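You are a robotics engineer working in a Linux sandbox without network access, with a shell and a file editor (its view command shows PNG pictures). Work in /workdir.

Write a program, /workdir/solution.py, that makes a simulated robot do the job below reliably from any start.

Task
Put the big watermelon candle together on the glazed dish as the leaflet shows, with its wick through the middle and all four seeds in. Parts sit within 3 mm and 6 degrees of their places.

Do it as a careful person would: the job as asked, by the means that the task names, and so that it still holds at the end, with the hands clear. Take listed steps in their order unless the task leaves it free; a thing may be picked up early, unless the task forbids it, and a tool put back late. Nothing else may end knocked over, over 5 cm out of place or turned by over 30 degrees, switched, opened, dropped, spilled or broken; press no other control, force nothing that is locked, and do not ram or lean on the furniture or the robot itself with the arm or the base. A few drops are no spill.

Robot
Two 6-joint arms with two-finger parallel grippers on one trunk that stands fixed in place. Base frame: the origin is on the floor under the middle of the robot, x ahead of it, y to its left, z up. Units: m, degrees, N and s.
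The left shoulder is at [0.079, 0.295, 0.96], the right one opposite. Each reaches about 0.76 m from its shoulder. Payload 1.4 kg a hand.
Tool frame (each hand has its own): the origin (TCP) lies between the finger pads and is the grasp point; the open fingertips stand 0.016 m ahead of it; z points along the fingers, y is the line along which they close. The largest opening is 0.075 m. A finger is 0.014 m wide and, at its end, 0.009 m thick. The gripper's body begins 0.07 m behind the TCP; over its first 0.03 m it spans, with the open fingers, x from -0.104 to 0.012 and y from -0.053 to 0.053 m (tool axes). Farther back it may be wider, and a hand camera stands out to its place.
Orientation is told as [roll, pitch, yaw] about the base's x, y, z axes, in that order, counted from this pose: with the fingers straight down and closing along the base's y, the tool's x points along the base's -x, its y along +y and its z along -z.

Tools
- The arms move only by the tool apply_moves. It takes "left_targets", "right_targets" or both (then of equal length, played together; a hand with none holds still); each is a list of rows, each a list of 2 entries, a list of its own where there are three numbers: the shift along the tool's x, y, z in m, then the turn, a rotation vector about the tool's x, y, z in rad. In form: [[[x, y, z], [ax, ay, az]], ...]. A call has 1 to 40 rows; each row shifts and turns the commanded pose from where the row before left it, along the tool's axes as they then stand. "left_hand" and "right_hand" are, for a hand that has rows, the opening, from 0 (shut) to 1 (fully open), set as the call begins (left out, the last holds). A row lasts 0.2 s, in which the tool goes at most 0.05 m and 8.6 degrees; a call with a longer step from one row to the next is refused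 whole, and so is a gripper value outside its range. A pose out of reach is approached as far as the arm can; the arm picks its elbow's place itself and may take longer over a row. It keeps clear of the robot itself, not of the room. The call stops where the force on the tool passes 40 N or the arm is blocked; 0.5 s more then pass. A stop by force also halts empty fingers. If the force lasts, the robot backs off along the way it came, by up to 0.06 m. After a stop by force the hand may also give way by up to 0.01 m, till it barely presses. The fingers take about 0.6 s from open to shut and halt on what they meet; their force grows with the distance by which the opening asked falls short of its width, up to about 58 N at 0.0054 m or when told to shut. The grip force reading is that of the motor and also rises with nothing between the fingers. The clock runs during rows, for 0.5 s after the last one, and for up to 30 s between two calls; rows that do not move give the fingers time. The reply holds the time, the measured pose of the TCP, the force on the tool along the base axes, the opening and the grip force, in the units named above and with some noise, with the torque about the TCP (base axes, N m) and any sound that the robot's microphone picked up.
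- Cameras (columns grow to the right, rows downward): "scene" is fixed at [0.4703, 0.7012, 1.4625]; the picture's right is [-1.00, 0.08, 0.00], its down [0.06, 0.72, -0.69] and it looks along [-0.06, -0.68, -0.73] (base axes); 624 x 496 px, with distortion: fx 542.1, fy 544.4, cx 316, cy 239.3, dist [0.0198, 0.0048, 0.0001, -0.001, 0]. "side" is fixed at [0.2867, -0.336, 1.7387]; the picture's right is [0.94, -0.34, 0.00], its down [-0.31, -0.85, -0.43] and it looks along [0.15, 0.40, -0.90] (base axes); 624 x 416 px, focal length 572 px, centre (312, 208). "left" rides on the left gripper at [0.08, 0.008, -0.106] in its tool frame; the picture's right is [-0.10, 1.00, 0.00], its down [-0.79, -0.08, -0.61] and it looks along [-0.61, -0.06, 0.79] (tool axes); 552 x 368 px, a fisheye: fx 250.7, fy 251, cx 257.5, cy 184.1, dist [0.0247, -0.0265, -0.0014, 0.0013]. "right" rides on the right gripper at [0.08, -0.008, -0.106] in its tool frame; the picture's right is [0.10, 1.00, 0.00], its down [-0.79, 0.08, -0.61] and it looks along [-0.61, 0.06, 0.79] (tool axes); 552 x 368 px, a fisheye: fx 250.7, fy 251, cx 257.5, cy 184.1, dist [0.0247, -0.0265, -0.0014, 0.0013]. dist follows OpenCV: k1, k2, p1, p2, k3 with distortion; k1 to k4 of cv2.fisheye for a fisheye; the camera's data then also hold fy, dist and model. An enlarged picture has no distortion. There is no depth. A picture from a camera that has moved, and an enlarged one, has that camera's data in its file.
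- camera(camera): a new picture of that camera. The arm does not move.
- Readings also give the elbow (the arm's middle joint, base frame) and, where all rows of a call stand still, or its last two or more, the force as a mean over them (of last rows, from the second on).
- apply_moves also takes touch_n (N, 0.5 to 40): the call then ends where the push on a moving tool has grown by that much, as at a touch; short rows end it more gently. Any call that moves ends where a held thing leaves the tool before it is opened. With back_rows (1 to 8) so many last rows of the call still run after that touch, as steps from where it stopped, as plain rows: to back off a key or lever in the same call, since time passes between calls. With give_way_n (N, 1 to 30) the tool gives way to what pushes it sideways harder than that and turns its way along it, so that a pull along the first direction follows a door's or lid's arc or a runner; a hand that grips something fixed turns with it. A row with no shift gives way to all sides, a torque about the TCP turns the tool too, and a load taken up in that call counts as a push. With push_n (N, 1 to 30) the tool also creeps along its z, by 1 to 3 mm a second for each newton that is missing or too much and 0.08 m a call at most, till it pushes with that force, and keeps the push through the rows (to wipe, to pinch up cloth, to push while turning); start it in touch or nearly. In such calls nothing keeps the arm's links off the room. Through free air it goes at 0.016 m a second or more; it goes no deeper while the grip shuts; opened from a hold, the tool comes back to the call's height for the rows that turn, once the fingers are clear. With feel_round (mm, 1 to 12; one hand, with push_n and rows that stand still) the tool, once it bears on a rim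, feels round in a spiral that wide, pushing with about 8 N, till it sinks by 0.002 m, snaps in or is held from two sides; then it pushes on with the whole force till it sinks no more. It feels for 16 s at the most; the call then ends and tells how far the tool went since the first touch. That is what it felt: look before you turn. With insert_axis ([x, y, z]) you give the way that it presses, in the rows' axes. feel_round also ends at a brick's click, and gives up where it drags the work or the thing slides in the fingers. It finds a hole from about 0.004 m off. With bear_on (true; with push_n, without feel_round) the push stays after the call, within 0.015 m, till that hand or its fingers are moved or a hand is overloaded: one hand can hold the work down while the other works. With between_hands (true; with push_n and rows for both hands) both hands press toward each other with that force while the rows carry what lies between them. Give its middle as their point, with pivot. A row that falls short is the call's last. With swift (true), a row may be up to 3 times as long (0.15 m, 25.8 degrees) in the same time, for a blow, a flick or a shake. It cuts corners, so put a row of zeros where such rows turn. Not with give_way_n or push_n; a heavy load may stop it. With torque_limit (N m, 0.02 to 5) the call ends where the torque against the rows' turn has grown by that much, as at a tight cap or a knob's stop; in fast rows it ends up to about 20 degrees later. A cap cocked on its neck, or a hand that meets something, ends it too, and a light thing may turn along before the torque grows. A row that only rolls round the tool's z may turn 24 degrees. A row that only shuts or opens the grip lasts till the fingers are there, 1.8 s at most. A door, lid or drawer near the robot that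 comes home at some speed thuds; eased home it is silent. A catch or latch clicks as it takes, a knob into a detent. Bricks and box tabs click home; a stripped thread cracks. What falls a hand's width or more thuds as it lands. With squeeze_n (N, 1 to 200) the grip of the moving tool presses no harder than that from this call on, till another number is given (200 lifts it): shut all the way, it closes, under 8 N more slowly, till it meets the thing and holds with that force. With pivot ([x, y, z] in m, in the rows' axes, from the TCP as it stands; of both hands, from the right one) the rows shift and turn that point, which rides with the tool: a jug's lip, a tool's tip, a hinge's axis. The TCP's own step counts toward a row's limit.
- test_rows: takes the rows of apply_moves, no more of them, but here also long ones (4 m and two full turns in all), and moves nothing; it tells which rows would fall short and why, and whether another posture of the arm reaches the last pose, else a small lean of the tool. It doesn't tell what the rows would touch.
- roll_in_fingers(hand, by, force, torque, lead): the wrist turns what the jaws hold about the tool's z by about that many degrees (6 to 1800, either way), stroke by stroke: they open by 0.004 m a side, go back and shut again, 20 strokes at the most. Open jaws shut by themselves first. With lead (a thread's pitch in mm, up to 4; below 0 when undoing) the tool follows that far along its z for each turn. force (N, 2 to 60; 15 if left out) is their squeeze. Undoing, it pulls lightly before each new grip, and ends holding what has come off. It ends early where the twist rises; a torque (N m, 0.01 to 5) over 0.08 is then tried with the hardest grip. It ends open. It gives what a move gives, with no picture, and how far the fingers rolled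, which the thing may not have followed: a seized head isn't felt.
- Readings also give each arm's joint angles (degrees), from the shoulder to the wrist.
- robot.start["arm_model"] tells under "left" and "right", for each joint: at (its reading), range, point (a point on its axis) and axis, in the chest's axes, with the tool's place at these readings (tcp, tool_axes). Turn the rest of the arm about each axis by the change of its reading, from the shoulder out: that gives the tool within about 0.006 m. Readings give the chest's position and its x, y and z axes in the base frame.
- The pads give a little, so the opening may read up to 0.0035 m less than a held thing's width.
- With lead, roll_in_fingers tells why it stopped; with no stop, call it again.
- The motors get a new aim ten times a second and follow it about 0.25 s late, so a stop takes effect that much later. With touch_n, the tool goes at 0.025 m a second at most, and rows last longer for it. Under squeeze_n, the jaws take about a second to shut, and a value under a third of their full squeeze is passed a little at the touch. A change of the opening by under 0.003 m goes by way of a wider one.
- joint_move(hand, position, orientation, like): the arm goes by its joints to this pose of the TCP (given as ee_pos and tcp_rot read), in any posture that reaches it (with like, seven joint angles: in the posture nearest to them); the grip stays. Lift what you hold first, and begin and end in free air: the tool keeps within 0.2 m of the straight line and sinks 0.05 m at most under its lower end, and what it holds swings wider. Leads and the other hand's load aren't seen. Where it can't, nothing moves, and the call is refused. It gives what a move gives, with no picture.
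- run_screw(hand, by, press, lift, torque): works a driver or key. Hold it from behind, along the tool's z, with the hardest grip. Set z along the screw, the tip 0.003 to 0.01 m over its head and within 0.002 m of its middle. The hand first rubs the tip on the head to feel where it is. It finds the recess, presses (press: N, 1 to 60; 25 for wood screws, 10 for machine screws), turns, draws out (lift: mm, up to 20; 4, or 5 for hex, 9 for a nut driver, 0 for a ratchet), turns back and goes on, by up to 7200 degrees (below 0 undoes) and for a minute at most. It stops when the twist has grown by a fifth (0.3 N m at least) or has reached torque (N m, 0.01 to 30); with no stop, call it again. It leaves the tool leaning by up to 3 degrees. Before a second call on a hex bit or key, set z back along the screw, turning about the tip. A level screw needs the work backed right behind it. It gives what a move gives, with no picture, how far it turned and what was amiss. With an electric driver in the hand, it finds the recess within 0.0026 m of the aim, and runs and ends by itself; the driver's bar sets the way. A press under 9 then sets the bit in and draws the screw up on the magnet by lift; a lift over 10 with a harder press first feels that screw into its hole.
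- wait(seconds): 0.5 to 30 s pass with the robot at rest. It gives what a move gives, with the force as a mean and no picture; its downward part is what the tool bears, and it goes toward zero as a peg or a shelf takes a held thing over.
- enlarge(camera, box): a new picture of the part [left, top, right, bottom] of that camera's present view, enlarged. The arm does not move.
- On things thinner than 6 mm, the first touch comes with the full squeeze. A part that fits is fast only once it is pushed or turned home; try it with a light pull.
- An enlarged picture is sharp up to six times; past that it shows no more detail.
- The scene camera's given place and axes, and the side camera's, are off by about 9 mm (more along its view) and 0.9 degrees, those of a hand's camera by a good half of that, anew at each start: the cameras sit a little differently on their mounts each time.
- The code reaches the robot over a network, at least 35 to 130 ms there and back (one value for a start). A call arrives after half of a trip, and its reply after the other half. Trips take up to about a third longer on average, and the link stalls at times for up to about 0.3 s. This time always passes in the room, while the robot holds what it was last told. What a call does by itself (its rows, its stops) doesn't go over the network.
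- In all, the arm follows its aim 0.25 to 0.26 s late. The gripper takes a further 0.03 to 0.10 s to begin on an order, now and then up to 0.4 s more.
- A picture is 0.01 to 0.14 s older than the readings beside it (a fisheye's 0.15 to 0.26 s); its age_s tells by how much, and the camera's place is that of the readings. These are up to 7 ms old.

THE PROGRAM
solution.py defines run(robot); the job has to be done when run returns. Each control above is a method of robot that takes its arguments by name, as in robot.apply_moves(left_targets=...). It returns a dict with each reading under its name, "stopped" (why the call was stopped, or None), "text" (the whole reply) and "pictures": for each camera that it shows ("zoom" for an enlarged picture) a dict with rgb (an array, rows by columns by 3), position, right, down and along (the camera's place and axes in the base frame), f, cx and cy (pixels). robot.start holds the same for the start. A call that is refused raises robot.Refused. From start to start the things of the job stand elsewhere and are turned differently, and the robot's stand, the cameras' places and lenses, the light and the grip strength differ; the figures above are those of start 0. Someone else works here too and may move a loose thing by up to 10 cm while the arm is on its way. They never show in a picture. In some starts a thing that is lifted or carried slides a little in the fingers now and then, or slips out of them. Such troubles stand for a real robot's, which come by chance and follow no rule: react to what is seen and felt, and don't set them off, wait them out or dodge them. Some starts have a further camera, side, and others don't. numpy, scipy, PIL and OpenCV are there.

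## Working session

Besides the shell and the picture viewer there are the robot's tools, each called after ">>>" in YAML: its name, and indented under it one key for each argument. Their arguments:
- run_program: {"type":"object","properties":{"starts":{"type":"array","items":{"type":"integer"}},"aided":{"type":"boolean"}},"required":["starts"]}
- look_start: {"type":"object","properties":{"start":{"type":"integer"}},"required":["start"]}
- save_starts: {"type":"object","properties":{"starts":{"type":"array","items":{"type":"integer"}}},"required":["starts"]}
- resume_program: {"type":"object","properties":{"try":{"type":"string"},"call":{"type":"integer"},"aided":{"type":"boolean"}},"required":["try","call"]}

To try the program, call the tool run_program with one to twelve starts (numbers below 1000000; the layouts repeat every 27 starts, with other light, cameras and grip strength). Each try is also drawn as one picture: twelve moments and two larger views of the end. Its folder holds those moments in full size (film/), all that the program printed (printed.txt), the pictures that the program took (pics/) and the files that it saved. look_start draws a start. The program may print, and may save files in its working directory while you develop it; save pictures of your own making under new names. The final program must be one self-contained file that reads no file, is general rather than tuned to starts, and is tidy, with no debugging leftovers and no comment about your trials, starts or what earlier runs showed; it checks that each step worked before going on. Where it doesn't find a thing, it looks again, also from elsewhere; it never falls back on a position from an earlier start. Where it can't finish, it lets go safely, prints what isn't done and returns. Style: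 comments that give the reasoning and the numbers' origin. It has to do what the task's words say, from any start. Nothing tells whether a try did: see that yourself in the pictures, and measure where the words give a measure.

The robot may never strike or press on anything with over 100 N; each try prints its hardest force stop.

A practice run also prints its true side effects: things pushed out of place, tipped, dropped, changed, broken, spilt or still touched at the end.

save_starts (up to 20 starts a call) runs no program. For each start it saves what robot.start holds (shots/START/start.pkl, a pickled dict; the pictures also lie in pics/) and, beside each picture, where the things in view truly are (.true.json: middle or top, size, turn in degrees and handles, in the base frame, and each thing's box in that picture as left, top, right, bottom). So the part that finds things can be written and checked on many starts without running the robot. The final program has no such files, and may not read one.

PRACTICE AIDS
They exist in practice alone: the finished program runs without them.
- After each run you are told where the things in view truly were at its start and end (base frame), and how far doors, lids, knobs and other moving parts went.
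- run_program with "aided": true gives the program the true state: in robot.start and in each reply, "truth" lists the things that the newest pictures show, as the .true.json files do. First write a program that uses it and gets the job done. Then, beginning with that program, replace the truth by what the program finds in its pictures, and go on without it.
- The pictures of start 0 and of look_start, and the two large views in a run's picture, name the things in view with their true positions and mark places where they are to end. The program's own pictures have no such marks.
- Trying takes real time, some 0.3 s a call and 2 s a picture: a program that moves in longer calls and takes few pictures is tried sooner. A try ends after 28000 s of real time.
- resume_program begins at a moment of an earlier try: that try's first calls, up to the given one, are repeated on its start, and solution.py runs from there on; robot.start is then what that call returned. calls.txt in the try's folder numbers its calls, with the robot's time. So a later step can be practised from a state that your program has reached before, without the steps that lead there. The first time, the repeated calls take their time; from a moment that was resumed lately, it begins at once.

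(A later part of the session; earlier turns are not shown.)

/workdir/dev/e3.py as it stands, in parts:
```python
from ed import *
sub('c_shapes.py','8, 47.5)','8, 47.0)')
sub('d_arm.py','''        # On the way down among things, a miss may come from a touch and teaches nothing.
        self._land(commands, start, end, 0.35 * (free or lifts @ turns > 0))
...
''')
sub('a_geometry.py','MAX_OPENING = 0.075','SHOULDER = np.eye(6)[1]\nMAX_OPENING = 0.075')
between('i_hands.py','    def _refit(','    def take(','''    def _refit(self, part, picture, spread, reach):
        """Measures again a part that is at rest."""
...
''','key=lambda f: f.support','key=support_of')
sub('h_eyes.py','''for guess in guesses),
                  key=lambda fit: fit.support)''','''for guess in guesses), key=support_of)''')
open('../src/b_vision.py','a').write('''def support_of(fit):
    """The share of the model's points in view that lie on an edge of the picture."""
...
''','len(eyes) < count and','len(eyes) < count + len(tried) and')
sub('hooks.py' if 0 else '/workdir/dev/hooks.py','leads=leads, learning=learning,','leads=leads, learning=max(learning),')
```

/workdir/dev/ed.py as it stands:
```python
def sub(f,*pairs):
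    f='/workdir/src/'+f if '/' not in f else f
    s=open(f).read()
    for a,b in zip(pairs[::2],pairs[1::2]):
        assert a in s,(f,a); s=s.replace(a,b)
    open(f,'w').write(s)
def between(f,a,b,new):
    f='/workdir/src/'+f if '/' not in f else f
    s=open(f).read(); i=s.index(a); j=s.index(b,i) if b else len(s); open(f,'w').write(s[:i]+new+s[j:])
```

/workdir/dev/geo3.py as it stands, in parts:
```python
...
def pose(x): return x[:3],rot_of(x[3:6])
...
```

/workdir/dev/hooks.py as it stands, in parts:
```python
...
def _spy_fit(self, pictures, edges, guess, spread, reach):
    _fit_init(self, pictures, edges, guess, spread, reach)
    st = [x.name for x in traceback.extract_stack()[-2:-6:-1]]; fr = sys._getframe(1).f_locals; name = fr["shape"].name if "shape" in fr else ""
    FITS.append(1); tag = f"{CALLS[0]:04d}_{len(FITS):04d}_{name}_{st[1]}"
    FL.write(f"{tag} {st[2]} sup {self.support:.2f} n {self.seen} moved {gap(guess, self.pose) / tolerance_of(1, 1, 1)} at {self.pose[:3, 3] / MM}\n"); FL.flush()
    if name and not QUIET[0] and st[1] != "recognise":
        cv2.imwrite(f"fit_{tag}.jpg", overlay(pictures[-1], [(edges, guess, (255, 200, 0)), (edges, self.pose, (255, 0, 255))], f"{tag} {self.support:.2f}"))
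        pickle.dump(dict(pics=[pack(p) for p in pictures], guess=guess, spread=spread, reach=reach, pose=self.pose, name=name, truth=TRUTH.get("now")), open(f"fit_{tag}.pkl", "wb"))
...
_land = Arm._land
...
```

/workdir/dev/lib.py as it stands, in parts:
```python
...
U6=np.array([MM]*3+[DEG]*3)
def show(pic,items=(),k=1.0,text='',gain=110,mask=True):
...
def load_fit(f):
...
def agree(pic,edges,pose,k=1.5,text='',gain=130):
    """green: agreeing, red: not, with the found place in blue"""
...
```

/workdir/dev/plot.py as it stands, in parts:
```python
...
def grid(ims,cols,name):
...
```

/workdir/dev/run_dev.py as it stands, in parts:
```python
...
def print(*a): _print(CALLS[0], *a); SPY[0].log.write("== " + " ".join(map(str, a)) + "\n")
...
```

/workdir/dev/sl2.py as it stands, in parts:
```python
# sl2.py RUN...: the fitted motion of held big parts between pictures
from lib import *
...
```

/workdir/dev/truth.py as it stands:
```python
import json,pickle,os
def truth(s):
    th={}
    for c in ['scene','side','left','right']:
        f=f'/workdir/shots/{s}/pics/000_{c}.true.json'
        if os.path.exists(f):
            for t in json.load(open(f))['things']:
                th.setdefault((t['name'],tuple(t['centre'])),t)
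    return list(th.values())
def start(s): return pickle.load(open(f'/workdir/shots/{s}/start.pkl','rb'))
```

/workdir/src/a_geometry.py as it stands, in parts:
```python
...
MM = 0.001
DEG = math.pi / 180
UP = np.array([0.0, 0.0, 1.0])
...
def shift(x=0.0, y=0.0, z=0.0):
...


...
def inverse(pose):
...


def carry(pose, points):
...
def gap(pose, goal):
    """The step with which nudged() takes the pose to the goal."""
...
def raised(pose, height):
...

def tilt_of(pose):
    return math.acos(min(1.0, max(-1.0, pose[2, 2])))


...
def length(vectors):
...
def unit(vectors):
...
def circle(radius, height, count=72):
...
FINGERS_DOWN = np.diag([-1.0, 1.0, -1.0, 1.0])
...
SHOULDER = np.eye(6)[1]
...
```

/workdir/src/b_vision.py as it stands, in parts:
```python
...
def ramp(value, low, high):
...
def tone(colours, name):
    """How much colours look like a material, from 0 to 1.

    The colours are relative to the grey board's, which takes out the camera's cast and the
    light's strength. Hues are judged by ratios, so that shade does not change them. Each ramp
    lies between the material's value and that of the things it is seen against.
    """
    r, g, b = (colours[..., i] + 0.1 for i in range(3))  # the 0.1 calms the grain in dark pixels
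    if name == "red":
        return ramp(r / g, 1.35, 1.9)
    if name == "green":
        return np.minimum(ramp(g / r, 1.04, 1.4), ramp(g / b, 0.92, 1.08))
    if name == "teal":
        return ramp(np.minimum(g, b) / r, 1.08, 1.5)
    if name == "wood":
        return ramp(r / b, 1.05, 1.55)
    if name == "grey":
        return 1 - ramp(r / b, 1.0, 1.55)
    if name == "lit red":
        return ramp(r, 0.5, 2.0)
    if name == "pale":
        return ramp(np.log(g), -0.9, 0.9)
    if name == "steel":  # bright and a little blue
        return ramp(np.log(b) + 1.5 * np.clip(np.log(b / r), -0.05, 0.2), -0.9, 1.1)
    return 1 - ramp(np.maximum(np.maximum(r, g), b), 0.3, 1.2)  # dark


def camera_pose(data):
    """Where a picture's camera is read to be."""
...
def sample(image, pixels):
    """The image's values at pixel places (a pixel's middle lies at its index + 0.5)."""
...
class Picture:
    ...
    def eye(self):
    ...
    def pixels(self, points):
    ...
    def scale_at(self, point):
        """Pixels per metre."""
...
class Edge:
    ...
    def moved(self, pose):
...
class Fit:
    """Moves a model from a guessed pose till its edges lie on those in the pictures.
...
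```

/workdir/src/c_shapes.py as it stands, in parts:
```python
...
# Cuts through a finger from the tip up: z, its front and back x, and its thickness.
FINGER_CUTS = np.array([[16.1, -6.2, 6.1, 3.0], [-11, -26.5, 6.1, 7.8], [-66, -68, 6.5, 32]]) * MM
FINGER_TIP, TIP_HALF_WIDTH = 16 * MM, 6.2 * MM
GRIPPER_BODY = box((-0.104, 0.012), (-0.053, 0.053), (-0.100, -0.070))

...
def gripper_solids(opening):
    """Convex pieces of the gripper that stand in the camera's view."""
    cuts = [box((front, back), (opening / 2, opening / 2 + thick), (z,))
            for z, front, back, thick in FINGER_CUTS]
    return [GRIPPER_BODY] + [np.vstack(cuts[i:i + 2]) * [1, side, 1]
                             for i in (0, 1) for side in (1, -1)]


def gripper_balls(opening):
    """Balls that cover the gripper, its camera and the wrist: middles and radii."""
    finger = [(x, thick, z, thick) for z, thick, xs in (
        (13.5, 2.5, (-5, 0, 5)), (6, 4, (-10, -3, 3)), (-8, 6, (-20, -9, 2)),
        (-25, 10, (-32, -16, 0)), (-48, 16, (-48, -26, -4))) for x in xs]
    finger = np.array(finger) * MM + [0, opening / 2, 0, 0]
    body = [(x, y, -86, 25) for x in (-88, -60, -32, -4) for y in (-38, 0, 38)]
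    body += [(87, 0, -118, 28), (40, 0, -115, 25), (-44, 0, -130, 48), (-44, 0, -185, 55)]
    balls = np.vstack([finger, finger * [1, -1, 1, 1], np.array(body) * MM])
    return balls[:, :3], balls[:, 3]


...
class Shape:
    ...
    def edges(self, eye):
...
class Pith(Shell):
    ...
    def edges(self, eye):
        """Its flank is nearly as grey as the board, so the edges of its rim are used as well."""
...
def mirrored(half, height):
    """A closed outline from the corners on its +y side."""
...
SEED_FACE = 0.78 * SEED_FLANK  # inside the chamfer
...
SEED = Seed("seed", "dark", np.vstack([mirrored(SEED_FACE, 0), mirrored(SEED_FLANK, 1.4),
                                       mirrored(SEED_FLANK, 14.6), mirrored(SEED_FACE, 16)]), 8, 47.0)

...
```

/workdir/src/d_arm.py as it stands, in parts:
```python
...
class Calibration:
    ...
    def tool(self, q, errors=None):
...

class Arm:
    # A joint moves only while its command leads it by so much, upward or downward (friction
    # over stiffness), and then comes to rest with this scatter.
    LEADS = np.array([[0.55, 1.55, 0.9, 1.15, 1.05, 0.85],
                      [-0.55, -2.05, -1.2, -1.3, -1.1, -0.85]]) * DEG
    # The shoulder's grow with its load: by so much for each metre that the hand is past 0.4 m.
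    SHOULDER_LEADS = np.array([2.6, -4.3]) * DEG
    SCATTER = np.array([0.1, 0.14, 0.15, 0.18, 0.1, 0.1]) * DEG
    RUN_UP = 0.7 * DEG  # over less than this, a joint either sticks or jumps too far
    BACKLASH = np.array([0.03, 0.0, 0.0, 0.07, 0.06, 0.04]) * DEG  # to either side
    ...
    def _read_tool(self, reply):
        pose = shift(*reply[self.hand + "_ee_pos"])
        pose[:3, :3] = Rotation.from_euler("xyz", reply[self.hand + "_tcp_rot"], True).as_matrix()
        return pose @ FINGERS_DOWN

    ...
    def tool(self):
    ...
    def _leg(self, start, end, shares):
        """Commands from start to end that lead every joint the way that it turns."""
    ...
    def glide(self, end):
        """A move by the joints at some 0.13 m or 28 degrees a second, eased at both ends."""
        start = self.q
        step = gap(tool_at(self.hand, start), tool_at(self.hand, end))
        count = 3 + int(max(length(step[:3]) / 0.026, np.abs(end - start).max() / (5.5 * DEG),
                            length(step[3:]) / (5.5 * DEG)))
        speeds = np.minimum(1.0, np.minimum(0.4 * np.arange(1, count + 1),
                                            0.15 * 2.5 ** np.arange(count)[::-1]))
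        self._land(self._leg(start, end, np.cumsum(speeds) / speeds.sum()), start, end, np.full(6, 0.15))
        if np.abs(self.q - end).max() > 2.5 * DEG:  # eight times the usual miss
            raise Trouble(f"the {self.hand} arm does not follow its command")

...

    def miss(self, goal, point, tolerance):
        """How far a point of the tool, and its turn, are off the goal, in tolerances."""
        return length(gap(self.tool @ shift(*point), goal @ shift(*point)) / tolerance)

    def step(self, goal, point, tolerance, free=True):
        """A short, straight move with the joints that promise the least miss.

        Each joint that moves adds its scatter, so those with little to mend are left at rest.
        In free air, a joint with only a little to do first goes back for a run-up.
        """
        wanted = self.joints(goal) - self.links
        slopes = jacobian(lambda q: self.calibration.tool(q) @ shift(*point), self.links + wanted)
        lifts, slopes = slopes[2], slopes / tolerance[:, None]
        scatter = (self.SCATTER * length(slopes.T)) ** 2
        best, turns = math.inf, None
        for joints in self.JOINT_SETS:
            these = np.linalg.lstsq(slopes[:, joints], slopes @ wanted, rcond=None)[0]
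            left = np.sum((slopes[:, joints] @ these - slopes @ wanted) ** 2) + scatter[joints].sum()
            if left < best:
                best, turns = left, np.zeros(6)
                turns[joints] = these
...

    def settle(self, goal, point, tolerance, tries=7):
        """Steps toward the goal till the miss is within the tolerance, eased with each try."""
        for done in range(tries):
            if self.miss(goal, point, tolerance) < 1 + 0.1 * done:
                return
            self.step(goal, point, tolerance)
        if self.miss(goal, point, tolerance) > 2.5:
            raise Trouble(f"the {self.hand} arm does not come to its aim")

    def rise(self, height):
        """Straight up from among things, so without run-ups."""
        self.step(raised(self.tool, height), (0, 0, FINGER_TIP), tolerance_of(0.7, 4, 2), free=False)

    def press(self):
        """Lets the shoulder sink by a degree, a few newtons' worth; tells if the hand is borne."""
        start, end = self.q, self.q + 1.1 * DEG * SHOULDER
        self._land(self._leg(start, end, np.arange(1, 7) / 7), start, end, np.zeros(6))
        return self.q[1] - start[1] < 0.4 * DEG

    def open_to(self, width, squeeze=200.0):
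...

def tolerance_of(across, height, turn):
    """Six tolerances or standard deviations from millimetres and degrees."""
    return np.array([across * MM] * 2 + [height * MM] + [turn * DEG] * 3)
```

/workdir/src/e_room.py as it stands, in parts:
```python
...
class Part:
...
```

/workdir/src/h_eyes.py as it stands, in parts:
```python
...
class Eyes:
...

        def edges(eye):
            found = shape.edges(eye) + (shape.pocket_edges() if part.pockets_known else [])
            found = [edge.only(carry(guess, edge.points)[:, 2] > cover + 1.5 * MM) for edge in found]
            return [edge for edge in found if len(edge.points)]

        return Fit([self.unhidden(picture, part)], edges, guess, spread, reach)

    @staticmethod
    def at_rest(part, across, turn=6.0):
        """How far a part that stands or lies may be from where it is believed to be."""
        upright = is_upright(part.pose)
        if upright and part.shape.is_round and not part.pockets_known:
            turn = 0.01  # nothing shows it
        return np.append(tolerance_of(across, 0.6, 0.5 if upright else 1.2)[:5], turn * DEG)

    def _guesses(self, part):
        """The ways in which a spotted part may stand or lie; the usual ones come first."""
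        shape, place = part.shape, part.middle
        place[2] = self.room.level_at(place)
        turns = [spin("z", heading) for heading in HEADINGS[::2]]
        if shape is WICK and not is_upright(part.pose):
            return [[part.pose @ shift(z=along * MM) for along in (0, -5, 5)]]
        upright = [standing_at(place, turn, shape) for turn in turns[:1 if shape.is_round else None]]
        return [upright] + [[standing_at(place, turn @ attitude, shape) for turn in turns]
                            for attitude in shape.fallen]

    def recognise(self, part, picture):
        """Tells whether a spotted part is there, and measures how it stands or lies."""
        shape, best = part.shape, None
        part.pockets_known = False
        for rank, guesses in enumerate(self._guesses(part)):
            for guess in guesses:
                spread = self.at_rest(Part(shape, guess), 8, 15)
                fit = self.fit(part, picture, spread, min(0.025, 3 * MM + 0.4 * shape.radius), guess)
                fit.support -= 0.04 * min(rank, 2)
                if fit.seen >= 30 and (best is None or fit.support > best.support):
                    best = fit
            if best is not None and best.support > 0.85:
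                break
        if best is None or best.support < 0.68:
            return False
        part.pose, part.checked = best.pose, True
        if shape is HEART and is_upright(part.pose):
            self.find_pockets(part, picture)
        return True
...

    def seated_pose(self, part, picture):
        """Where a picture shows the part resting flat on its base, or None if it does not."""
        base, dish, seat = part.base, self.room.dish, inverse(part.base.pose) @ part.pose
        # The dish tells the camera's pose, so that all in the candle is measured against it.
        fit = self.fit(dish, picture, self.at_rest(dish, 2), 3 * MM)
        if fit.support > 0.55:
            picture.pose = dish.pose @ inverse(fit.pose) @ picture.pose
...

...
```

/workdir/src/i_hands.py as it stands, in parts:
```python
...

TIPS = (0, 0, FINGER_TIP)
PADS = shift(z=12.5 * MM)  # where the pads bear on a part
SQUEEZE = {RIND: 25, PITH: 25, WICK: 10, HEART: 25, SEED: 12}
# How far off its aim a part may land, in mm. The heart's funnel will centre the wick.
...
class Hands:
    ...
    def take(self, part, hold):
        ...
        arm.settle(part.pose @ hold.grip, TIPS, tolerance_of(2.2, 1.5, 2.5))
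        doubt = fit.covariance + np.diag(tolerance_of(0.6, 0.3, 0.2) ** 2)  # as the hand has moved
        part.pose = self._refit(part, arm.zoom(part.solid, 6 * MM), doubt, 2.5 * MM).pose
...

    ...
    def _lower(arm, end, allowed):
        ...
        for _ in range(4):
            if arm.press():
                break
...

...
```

View /tmp/m.png

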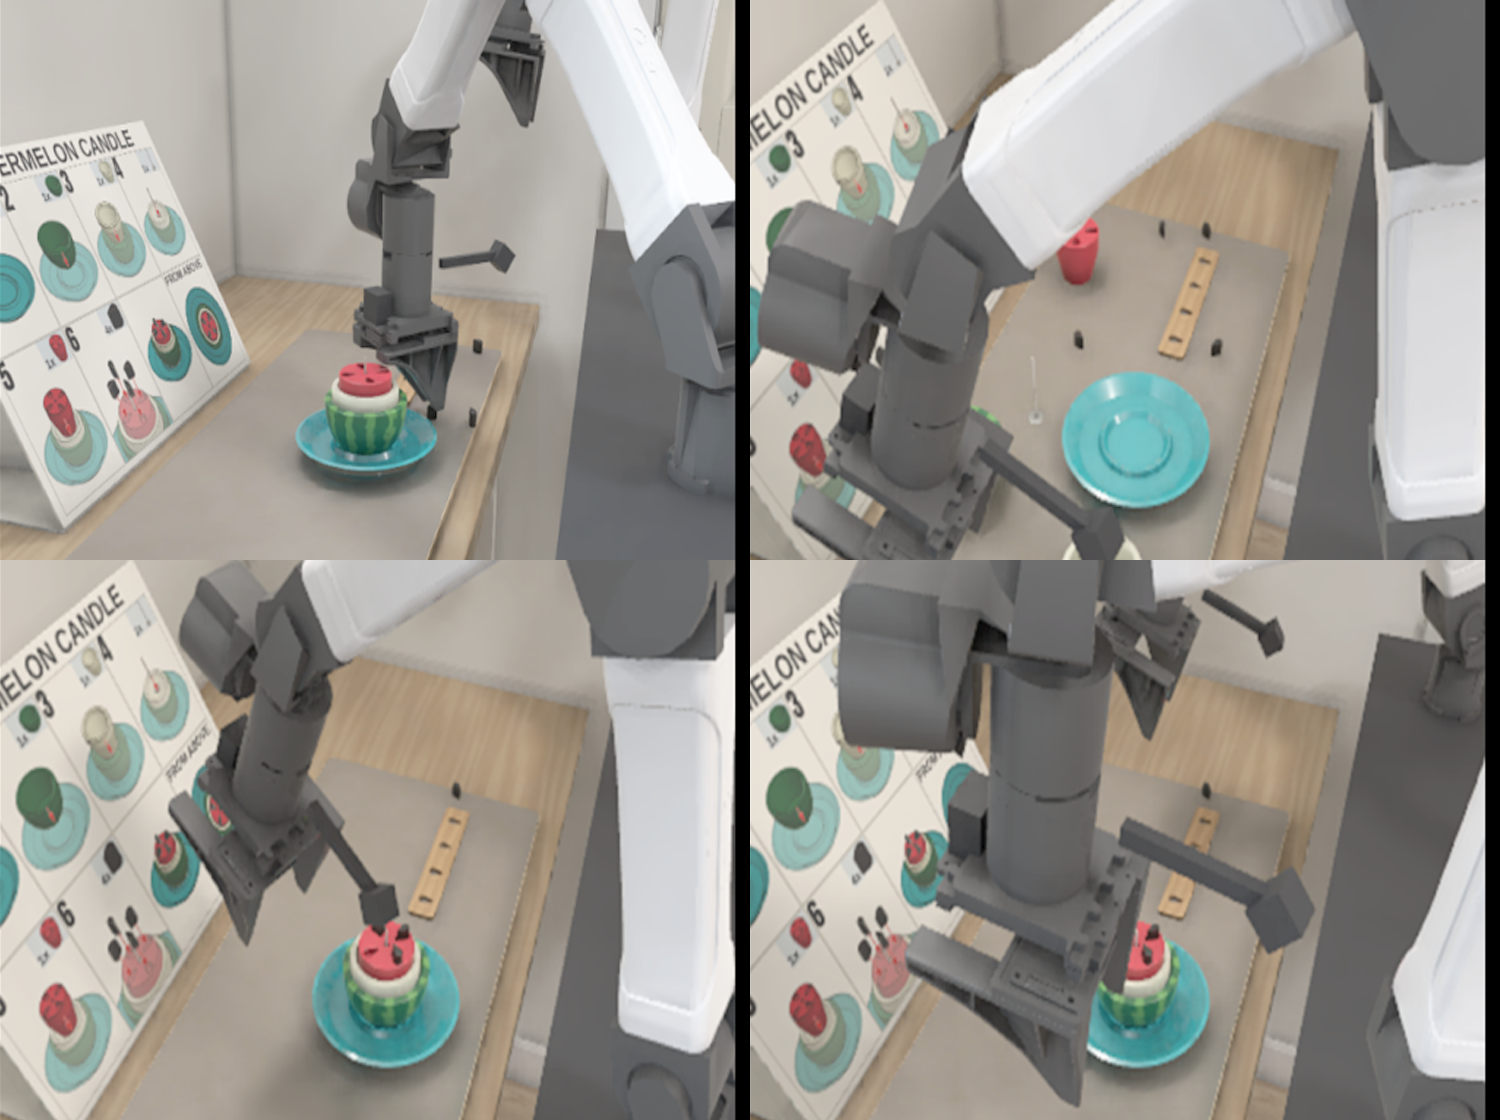

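```bash
cd /workdir/dev; export OMP_NUM_THREADS=1; ls ../shots | head -30 | tr '\n' ' '; cat > /tmp/d.py <<'EOF'
import sys; sys.path.insert(0,'/workdir/dev')
from lib import *
import os
ims=[]
for s in sorted(os.listdir('../shots'),key=int):
    if not os.path.exists(f'../shots/{s}/start.pkl'): continue
    S=pickle.load(open(f'../shots/{s}/start.pkl','rb')); P=S['pictures']['scene']; cam=camera_pose(P)
    for hand in ('right',):
        T=shift(*S[hand+'_ee_pos']); T[:3,:3]=Rotation.from_euler('xyz',S[hand+'_tcp_rot'],True).as_matrix(); T=T@FINGERS_DOWN
        def px(p):
            l=carry(inverse(cam)@T,np.array(p)*MM); return l[...,:2]/l[...,2:]*P['f']+[P['cx'],P['cy']]
        c=px([-45,38,-30]); v=unit(T[:3,3]-cam[:3,3])@T[:3,:3]
        if not(60<c[0]<560 and 60<c[1]<430): continue
        k=7; x0,y0=int(c[0]-40),int(c[1]-40); im=cv2.resize(P['rgb'][y0:y0+80,x0:x0+80,::-1],None,fx=k,fy=k,interpolation=cv2.INTER_CUBIC); im=(255*(im/255.)**.55).astype('uint8')
        for x in range(-100,21,20):
            for z in range(-70,31,20):
                u=(px([x,38,z])-[x0,y0])*k; cv2.circle(im,tuple(u.astype(int).tolist()),2,(0,0,255) if x==0 or z==10 else (0,255,255),-1)
        cv2.putText(im,f'{s} {v}',(4,14),0,.5,(0,0,0),1); ims.append((-abs(v[1]),s,im))
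ims.sort(key=lambda t:t[0]); grid([i[2] for i in ims[:6]],3,'/tmp/m.png')
EOF
python3 /tmp/d.py
```

```text
0 1 10 11 12 13 14 15 16 17 18 19 2 20 21 22 23 24 25 26 3 4 5 6 7 8 9 
```

View /tmp/m.png

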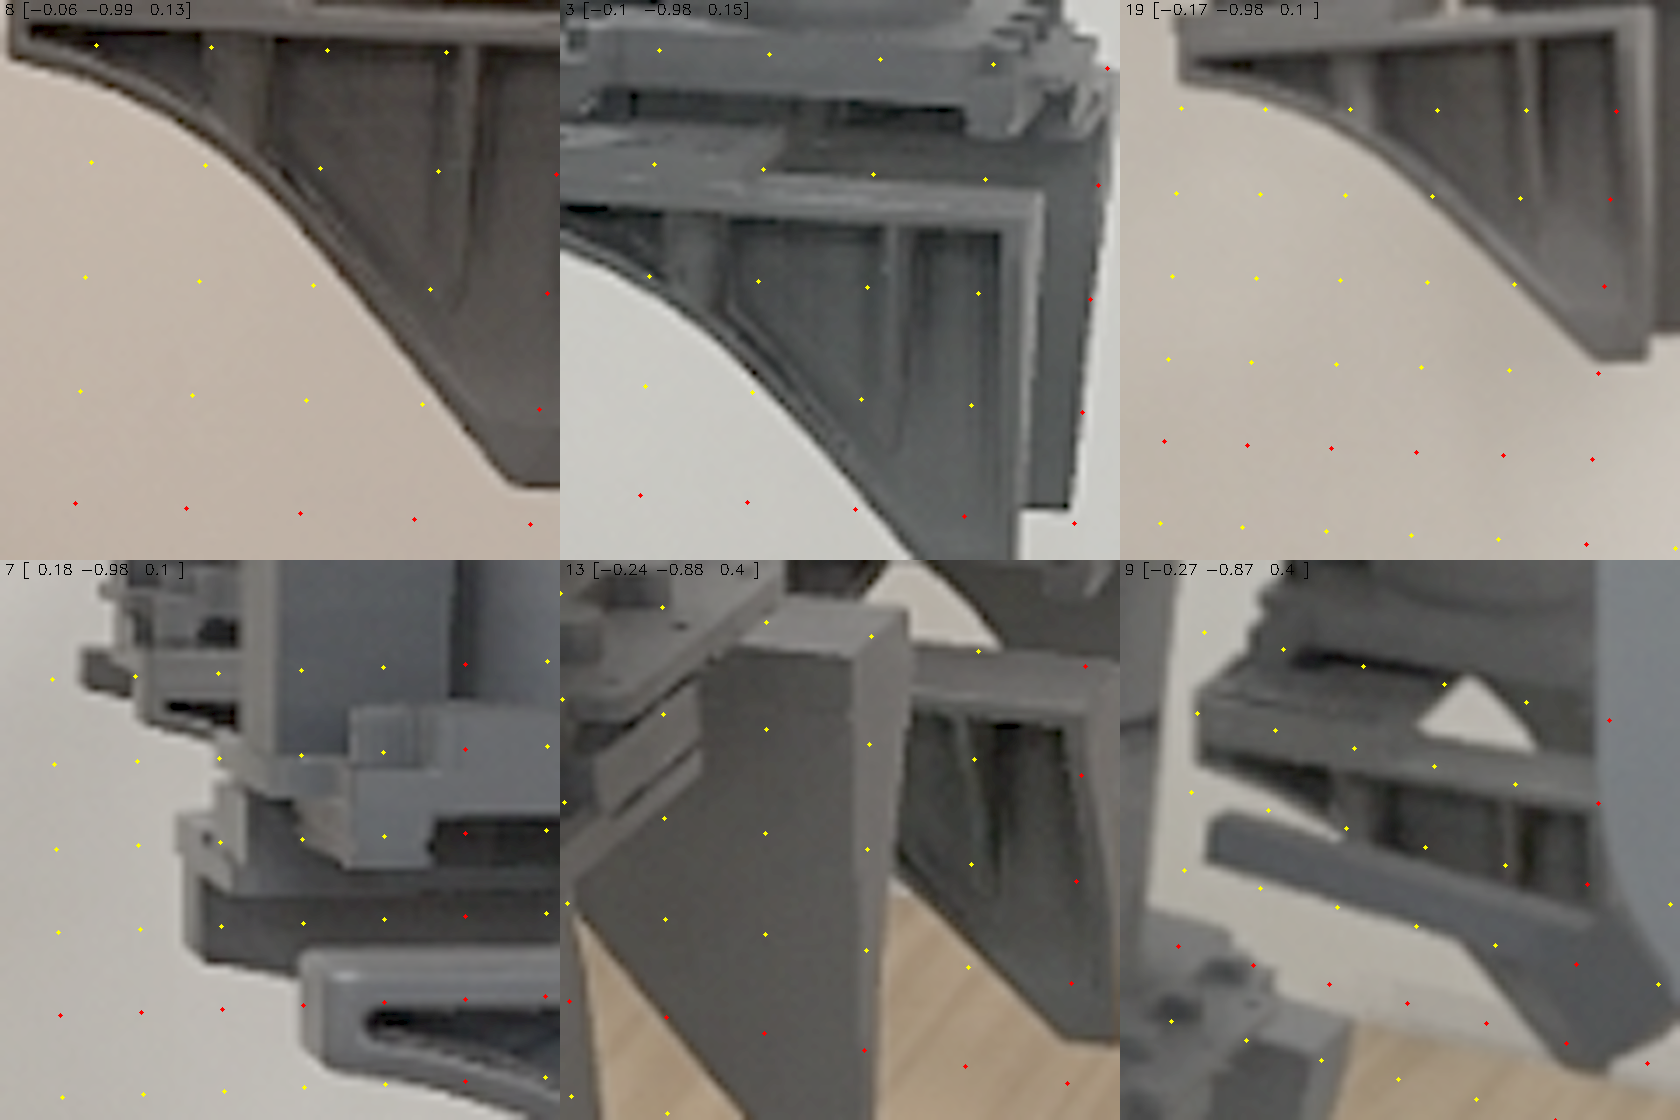

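```bash
cd /workdir/dev; export OMP_NUM_THREADS=1; cat > /tmp/e.py <<'EOF'
import sys; sys.path.insert(0,'/workdir/dev')
from ed import *
sub('c_shapes.py',
'''FINGER_CUTS = np.array([[16.1, -6.2, 6.1, 3.0], [-11, -26.5, 6.1, 7.8], [-66, -68, 6.5, 32]]) * MM
''','''FINGER_CUTS = np.array([[16.1, -6.2, 6.1, 3.0], [-11, -26.5, 6.1, 7.8], [-35, -54, 6.3, 18.4],
                        [-52, -102, 6.4, 26], [-66, -102, 6.5, 32]]) * MM
''',
'''for i in (0, 1) for side in (1, -1)]''','''for i in range(len(cuts) - 1) for side in (1, -1)]''',
'''        (-25, 10, (-32, -16, 0)), (-48, 16, (-48, -26, -4))) for x in xs]
''','''        (-20, 8, (-30, -16, -1)), (-33, 11, (-46, -25, -3)), (-46, 13, (-62, -32, -5)),
        (-59, 15, (-92, -75, -40, -6))) for x in xs]
''',
'''mirrored(SEED_FACE, 16)]), 8, 47.0)''','''mirrored(SEED_FACE, 16)]), 9.5, 47.0)''')
sub('d_arm.py',
'''    def miss(self, goal, point, tolerance):
        """How far a point of the tool, and its turn, are off the goal, in tolerances."""
        return length(gap(self.tool @ shift(*point), goal @ shift(*point)) / tolerance)

    def step(self, goal, point, tolerance, free=True):''','''    def miss(self, goal, point, tolerance):
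        """How far a point of the tool, and its turn, are off the goal, in tolerances."""
        return length(tolerance @ gap(self.tool @ shift(*point), goal @ shift(*point)))

    def step(self, goal, point, tolerance, free=True):''',
'slopes[2], slopes / tolerance[:, None]','slopes[2], tolerance @ slopes',
'''    def settle(self, goal, point, tolerance, tries=7):
        """Steps toward the goal till the miss is within the tolerance, eased with each try."""
        for done in range(tries):
            if self.miss(goal, point, tolerance) < 1 + 0.1 * done:
                return
''','''    def settle(self, goal, point, tolerance, tries=7):
        """Steps toward the goal till the miss is within the tolerance, eased with each try."""
        for done in range(tries):
            if self.miss(goal, point, tolerance) < 1 + 0.7 * done / tries:
                return
''',
'(0, 0, FINGER_TIP), tolerance_of(0.7, 4, 2), free=False)','(0, 0, FINGER_TIP), within(0.7, 4, 2), free=False)',
'''    def press(self):
        """Lets the shoulder sink by a degree, a few newtons' worth; tells if the hand is borne."""
        start, end = self.q, self.q + 1.1 * DEG * SHOULDER
        self._land(self._leg(start, end, np.arange(1, 7) / 7), start, end, np.zeros(6))
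        return self.q[1] - start[1] < 0.4 * DEG
''','''    def sink(self, angle=1.1 * DEG):
        """Turns the shoulder alone; tells if the hand is borne. A degree presses with some 3 N."""
        start, end = self.q, self.q + angle * SHOULDER
        shares = np.linspace(0, 1, 2 + int(angle / (0.16 * DEG)))[1:-1]
        self._land(self._leg(start, end, shares), start, end, np.zeros(6))
        return self.q[1] - start[1] < 0.36 * angle
''',
'''        if np.abs(self.q - end).max() > 2.5 * DEG:  # eight times the usual miss
''','''        if self.miss(self.calibration.tool(end), TIPS, within(25, 25, 5)) > 1:  # ten times the usual
''',
'''class Arm:
''','''def within(across, height, turn, way=UP):
    """A tolerance, as the matrix that measures a miss in it; the height is counted along the way."""
    slant = np.eye(6)
    slant[:2, 2] = -way[:2] / way[2]
    return slant / spread_of(across, height, turn)[:, None]


class Arm:
''','''

def tolerance_of(across, height, turn):
    """Six tolerances or standard deviations from millimetres and degrees."""
    return np.array([across * MM] * 2 + [height * MM] + [turn * DEG] * 3)
''','\n','(0, 0, FINGER_TIP), within','TIPS, within')
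sub('a_geometry.py','''def tilt_of(pose):''','''def spread_of(across, height, turn):
    """The sizes of a step's six numbers, from millimetres and degrees."""
    return np.array([across * MM] * 2 + [height * MM] + [turn * DEG] * 3)


def tilt_of(pose):''')
sub('c_shapes.py','''GRIPPER_BODY =''','''TIPS = (0, 0, FINGER_TIP)
GRIPPER_BODY =''')
sub('i_hands.py','''TIPS = (0, 0, FINGER_TIP)
''','','np.diag(tolerance_of(','np.diag(spread_of(','/ tolerance_of(1, 1, 1)','/ spread_of(1, 1, 1)','tolerance_of(','within(','arm.press()','arm.sink()','SEED: 12}','SEED: 30}')
sub('h_eyes.py','tolerance_of(','spread_of(')
sub('/workdir/dev/hooks.py','tolerance_of(','spread_of(')
EOF
python3 /tmp/e.py; grep -n "tolerance_of" ../src/*.py; cat > s6.py <<'EOF'
from lib import *
np.set_printoptions(precision=2)
ims=[]
for R in sorted(glob.glob('../runs/022_*')):
    last=None; rel=None; prevheld=False
    for f in sorted(glob.glob(f'{R}/fit_*seed__*.pkl')):
        call=f.split('fit_')[1][:4]
        if 'held' not in f: rel=None; continue
        if call==last: continue
        last=call; F=load_fit(f); p=F['pics'][0]
        if rel is None: rel=inverse(p.pose)@F['guess']; n=0
        n+=1
        if n>2: continue
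        g=p.pose@rel; S=[]
        for s in (-4.5,-3,-1.5,0,1.5,3,4.5):
            fit=Fit([p],SEED.edges,raised(g,-s*MM),spread_of(.2,.5,.3),.8*MM); S.append(fit.support)
            if s==0: f0=fit
        print(R[-7:],call,np.array(S),f0.seen,gap(g,f0.pose)/U6,'tip' if len(SEED.edges(carry(inverse(g),p.eye)))>1 else 'tail')
        c=p.pixels(carry(g,SEED.middle)); im=agree(p,SEED.edges,f0.pose,1,gain=170); h=int(16*MM*p.scale_at(g[:3,3])); im=cv2.getRectSubPix(im,(2*h,2*h),tuple(c.tolist())); im=cv2.resize(im,(260,260)); cv2.putText(im,R[-7:]+' '+call,(4,14),0,.45,(255,255,255),1); ims.append(im)
grid(ims,7,'/tmp/m.png')
EOF
python3 s6.py
```

```text
_start1 0215 [0.55 0.5  0.72 0.7  0.62 0.48 0.31] 86 [ 0.07 -0.08  0.35  0.03  0.03 -0.09] tip
_start1 0219 [0.49 0.51 0.52 0.54 0.55 0.48 0.47] 85 [-0.02 -0.08 -0.02  0.1  -0.03  0.05] tip
_start1 0238 [0.56 0.8  0.8  0.44 0.36 0.31 0.  ] 39 [ 0.03  0.12  0.43 -0.06 -0.08 -0.11] tail
_start1 0242 [0.19 0.86 0.81 0.58 0.56 0.21 0.22] 38 [-0.07 -0.19  0.01  0.02 -0.09 -0.18] tail
_start1 0270 [0.46 0.67 0.75 0.59 0.6  0.49 0.49] 88 [ 0.14 -0.    0.43 -0.07  0.16 -0.07] tip
_start1 0274 [0.38 0.59 0.65 0.46 0.39 0.37 0.4 ] 87 [ 0.19  0.05  0.53  0.04  0.03 -0.19] tip
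_start1 0325 [0.44 0.57 0.48 0.47 0.42 0.32 0.33] 87 [-0.01  0.2  -0.27  0.1  -0.1  -0.13] tip
_start1 0329 [0.37 0.46 0.49 0.4  0.49 0.42 0.43] 87 [ 0.05  0.08  0.05  0.02  0.   -0.25] tip
start24 0201 [0.06 0.17 1.   1.   0.98 0.22 0.2 ] 56 [-0.06  0.01  0.34 -0.21  0.43 -0.44] tail
start24 0205 [0.38 0.33 0.98 0.98 0.96 0.28 0.25] 55 [ 0.05  0.04  0.42  0.11  0.18 -0.25] tail
start24 0227 [0.23 1.   0.97 1.   0.19 0.34 0.07] 30 [ 0.1   0.25  0.99  0.    0.19 -0.06] tail
start24 0231 [0.11 0.84 0.84 0.9  0.32 0.42 0.43] 31 [ 0.2  -0.12  0.99  0.12  0.02 -0.01] tail
start24 0251 [0.5  0.51 0.6  0.51 0.33 0.32 0.27] 84 [ 0.   -0.17  0.58  0.1   0.16  0.03] tip
start24 0255 [0.42 0.31 0.6  0.57 0.54 0.55 0.51] 81 [-0.   -0.21  0.53  0.01  0.06  0.08] tip
_start3 0225 [0.29 0.33 1.   1.   0.25 0.26 0.26] 64 [ 0.07 -0.05  0.58  0.13  0.11 -0.25] tail
_start3 0229 [0.23 0.9  0.95 0.97 0.23 0.28 0.24] 60 [ 0.22 -0.02  1.19 -0.12  0.09 -0.18] tail
_start4 0198 [0.26 0.29 0.42 0.33 0.42 0.4  0.4 ] 100 [-0.3   0.13 -0.99 -0.15  0.06  0.07] tip
_start4 0202 [0.34 0.34 0.46 0.36 0.4  0.44 0.52] 97 [ 0.12 -0.24 -0.37 -0.07 -0.26  0.13] tip
_start5 0227 [0.33 0.61 0.58 0.36 0.33 0.3  0.31] 101 [ 0.11  0.1   0.58 -0.11  0.18 -0.04] tip
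_start5 0231 [0.4  0.64 0.6  0.46 0.38 0.48 0.48] 99 [ 0.04  0.03  0.42 -0.17 -0.06  0.03] tip
_start5 0249 [0.43 0.69 0.68 0.66 0.37 0.41 0.32] 94 [ 0.28 -0.1   1.1   0.11  0.19 -0.11] tip
_start5 0256 [0.47 0.45 0.41 0.57 0.67 0.61 0.6 ] 94 [-0.41 -0.27  0.28  0.41 -0.43 -0.  ] tip
_start6 0210 [0.33 0.45 0.53 0.48 0.56 0.3  0.43] 92 [ 0.11 -0.07  0.48  0.18  0.04  0.11] tip
_start6 0214 [0.42 0.34 0.53 0.49 0.49 0.44 0.47] 92 [0.13 0.03 0.64 0.27 0.21 0.08] tip
_start6 0235 [0.06 0.3  0.97 0.97 0.97 0.26 0.3 ] 33 [ 0.06 -0.07  0.23  0.19  0.08 -0.28] tail
_start6 0239 [0.88 0.81 0.84 0.47 0.09 0.07 0.11] 34 [ 0.03 -0.29  1.32  0.1   0.07 -0.03] tail
_start6 0284 [0.59 0.45 0.77 0.66 0.52 0.52 0.34] 89 [-0.06  0.25  0.77 -0.25 -0.02  0.12] tip
_start6 0288 [0.55 0.5  0.62 0.64 0.37 0.44 0.51] 88 [ 0.01 -0.14  0.63  0.13 -0.1   0.01] tip
_start6 0327 [0.56 0.53 0.42 0.28 0.24 0.26 0.19] 90 [-0.09 -0.04 -0.14  0.38 -0.47 -0.09] tip
_start6 0338 [0.47 0.33 0.24 0.27 0.27 0.22 0.22] 89 [-0.11 -0.07 -0.09  0.13 -0.14  0.02] tip
```

View /tmp/m.png

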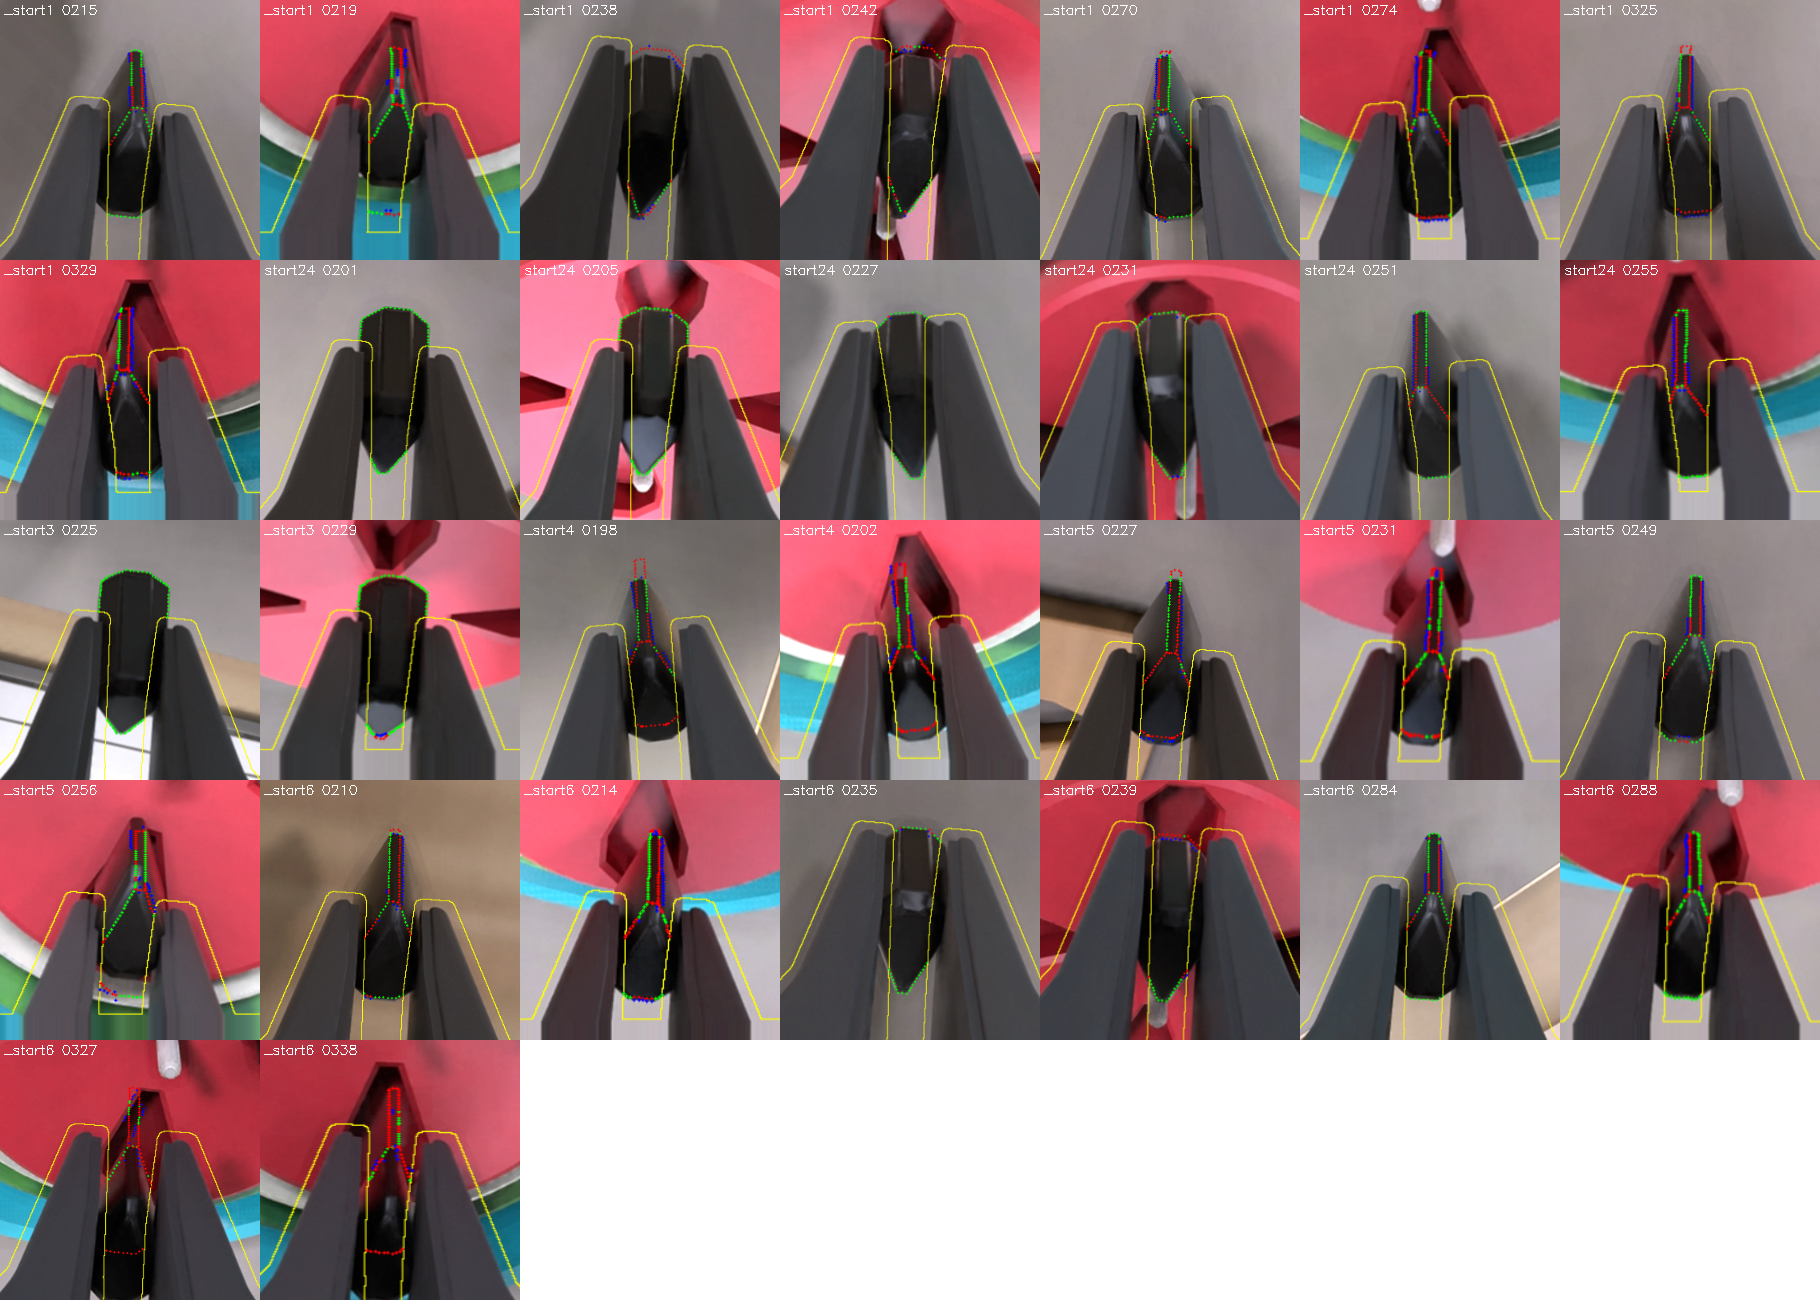

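```bash
cd /workdir/dev; export OMP_NUM_THREADS=1; cat > /tmp/e.py <<'EOF'
import sys; sys.path.insert(0,'/workdir/dev')
from ed import *
sub('h_eyes.py','''    def seated_pose(''','''    @staticmethod
    def seed_shift(seed, picture):
        """How far a seed held by its flats is seen from where it is believed to be, or None.

        The fingers hide its sides, so only its ends are looked for, along its middle line. That
        gives the shift across the line of sight.
        """
        ray, across = unit(seed.middle - picture.eye), seed.pose[:3, 1]
        way = unit(np.cross(across, ray))
        way *= -np.sign(way @ picture.pose[:3, 1])  # from its cap toward its foot
        line = carry(seed.pose, SEED.solid * [1, 0, 1]) - picture.eye
        line = line / (line @ ray)[:, None] * length(seed.middle - picture.eye)
        cap, foot = line[(line @ way).argmin()], line[(line @ way).argmax()]
        size = round(length(foot - cap) / (0.1 * MM))  # the line is sampled each 0.1 mm
        points = picture.eye + cap + np.outer(np.arange(-40, size + 85) / size, foot - cap)
        # The blackest of some parallel lines finds its thin tip.
        pixels = picture.pixels(points + np.outer(np.linspace(-0.8, 0.8, 5) * MM, across)[:, None])
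        sums = np.cumsum(tone(sample(picture.colours, pixels), "black").max(0))

        def step_at(index):
            return (sums[index + 8] - 2 * sums[index] + sums[index - 8]) / 8

        caps = np.arange(10, 115)
        filled, shifts = (sums[caps + size] - sums[caps]) / size, (caps - 39.5) * 0.1 * MM
        # Its foot is seen against the dark pocket, so that end counts half. Mostly it hasn't moved.
        steps = step_at(caps) - 0.5 * step_at(caps + size)
        best = (2 * filled + steps - 0.2 * ramp(np.abs(shifts), 1.2 * MM, 2 * MM)).argmax()
        return shifts[best] * way if filled[best] > 0.6 and steps[best] > 0.15 else None

    def seated_pose(''')
sub('b_vision.py','''    return 1 - ramp(np.maximum(np.maximum(r, g), b), 0.3, 1.2)  # dark
''','''    brightest = np.maximum(np.maximum(r, g), b)
    dark = 1 - ramp(brightest, 0.3, 1.2)
    if name == "black":  # unlike a coloured thing in shade
        return dark * (1 - ramp(brightest / np.minimum(np.minimum(r, g), b), 1.5, 2.2))
    return dark
''')
EOF
python3 /tmp/e.py; cat > s6.py <<'EOF'
from lib import *
np.set_printoptions(precision=1)
ims=[]
for R in sorted(glob.glob('../runs/022_*')):
    last=None; rel=None; prevheld=False
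    for f in sorted(glob.glob(f'{R}/fit_*seed__*.pkl')):
        call=f.split('fit_')[1][:4]
        if 'held' not in f: rel=None; continue
        if call==last: continue
        last=call; F=load_fit(f); p=F['pics'][0]
        if rel is None: rel=inverse(p.pose)@F['guess']; n=0
        n+=1
        if n>2: continue
        g=p.pose@rel; S=[]
        up=-p.pose[:3,1]
        for s in (0,2,4):
            d=Eyes.seed_shift(Part(SEED,shift(*-up*s*MM)@g),p); S.append(np.nan if d is None else d@up/MM-s)
            if s==0: d0=np.zeros(3) if d is None else d
        print(R[-7:],call,np.array(S),end=' | ' if n==1 else '\n')
        c=p.pixels(carry(g,SEED.middle)); im=show(p,[(SEED.edges,shift(*d0)@g)],1,gain=170); h=int(16*MM*p.scale_at(g[:3,3])); im=cv2.getRectSubPix(im,(2*h,2*h),tuple(c.tolist())); im=cv2.resize(im,(200,200)); cv2.putText(im,R[-7:]+' '+call,(4,14),0,.45,(255,255,255),1); ims.append(im)
grid(ims,8,'/tmp/m.png')
EOF
python3 s6.py
```

```text
_start1 0215 [-0.2 -0.4 -0.3] | _start1 0219 [1.4 1.5 1.5]
_start1 0238 [-0.9 -1.1 -1. ] | _start1 0242 [-0.9 -1.  -1. ]
_start1 0270 [-0.8 -0.9 -0.9] | _start1 0274 [-0.7 -0.9 -0.9]
_start1 0325 [-0.6 -0.8 -0.7] | _start1 0329 [-0.6 -0.7 -0.7]
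start24 0201 [-0.2 -0.3 -0.3] | start24 0205 [-0.3 -0.4 -0.4]
start24 0227 [-0.7 -0.8 -0.7] | start24 0231 [-0.6 -0.8 -0.7]
start24 0251 [-0.4 -0.6 -0.6] | start24 0255 [-0.4 -0.5 -0.5]
_start3 0225 [-0.5 -0.6 -0.6] | _start3 0229 [-1.1 -1.7 -1.7]
_start4 0198 [-1. -1. -1.] | _start4 0202 [-1. -1. -1.]
_start5 0227 [-1.4 -1.5 -1.5] | _start5 0231 [-1.4 -1.4 -1.4]
_start5 0249 [-0.8 -0.9 -0.9] | _start5 0256 [-0.4 -0.5 -0.4]
_start6 0210 [-0.7 -0.8 -0.8] | _start6 0214 [-0.7 -0.9 -0.9]
_start6 0235 [-0.1 -0.2 -0.2] | _start6 0239 [-1.3 -1.5 -1.5]
_start6 0284 [-0.6 -0.7 -0.7] | _start6 0288 [-0.5 -0.6 -0.6]
_start6 0327 [ nan  nan -5.9] | _start6 0338 [ nan  nan -5.9]
```

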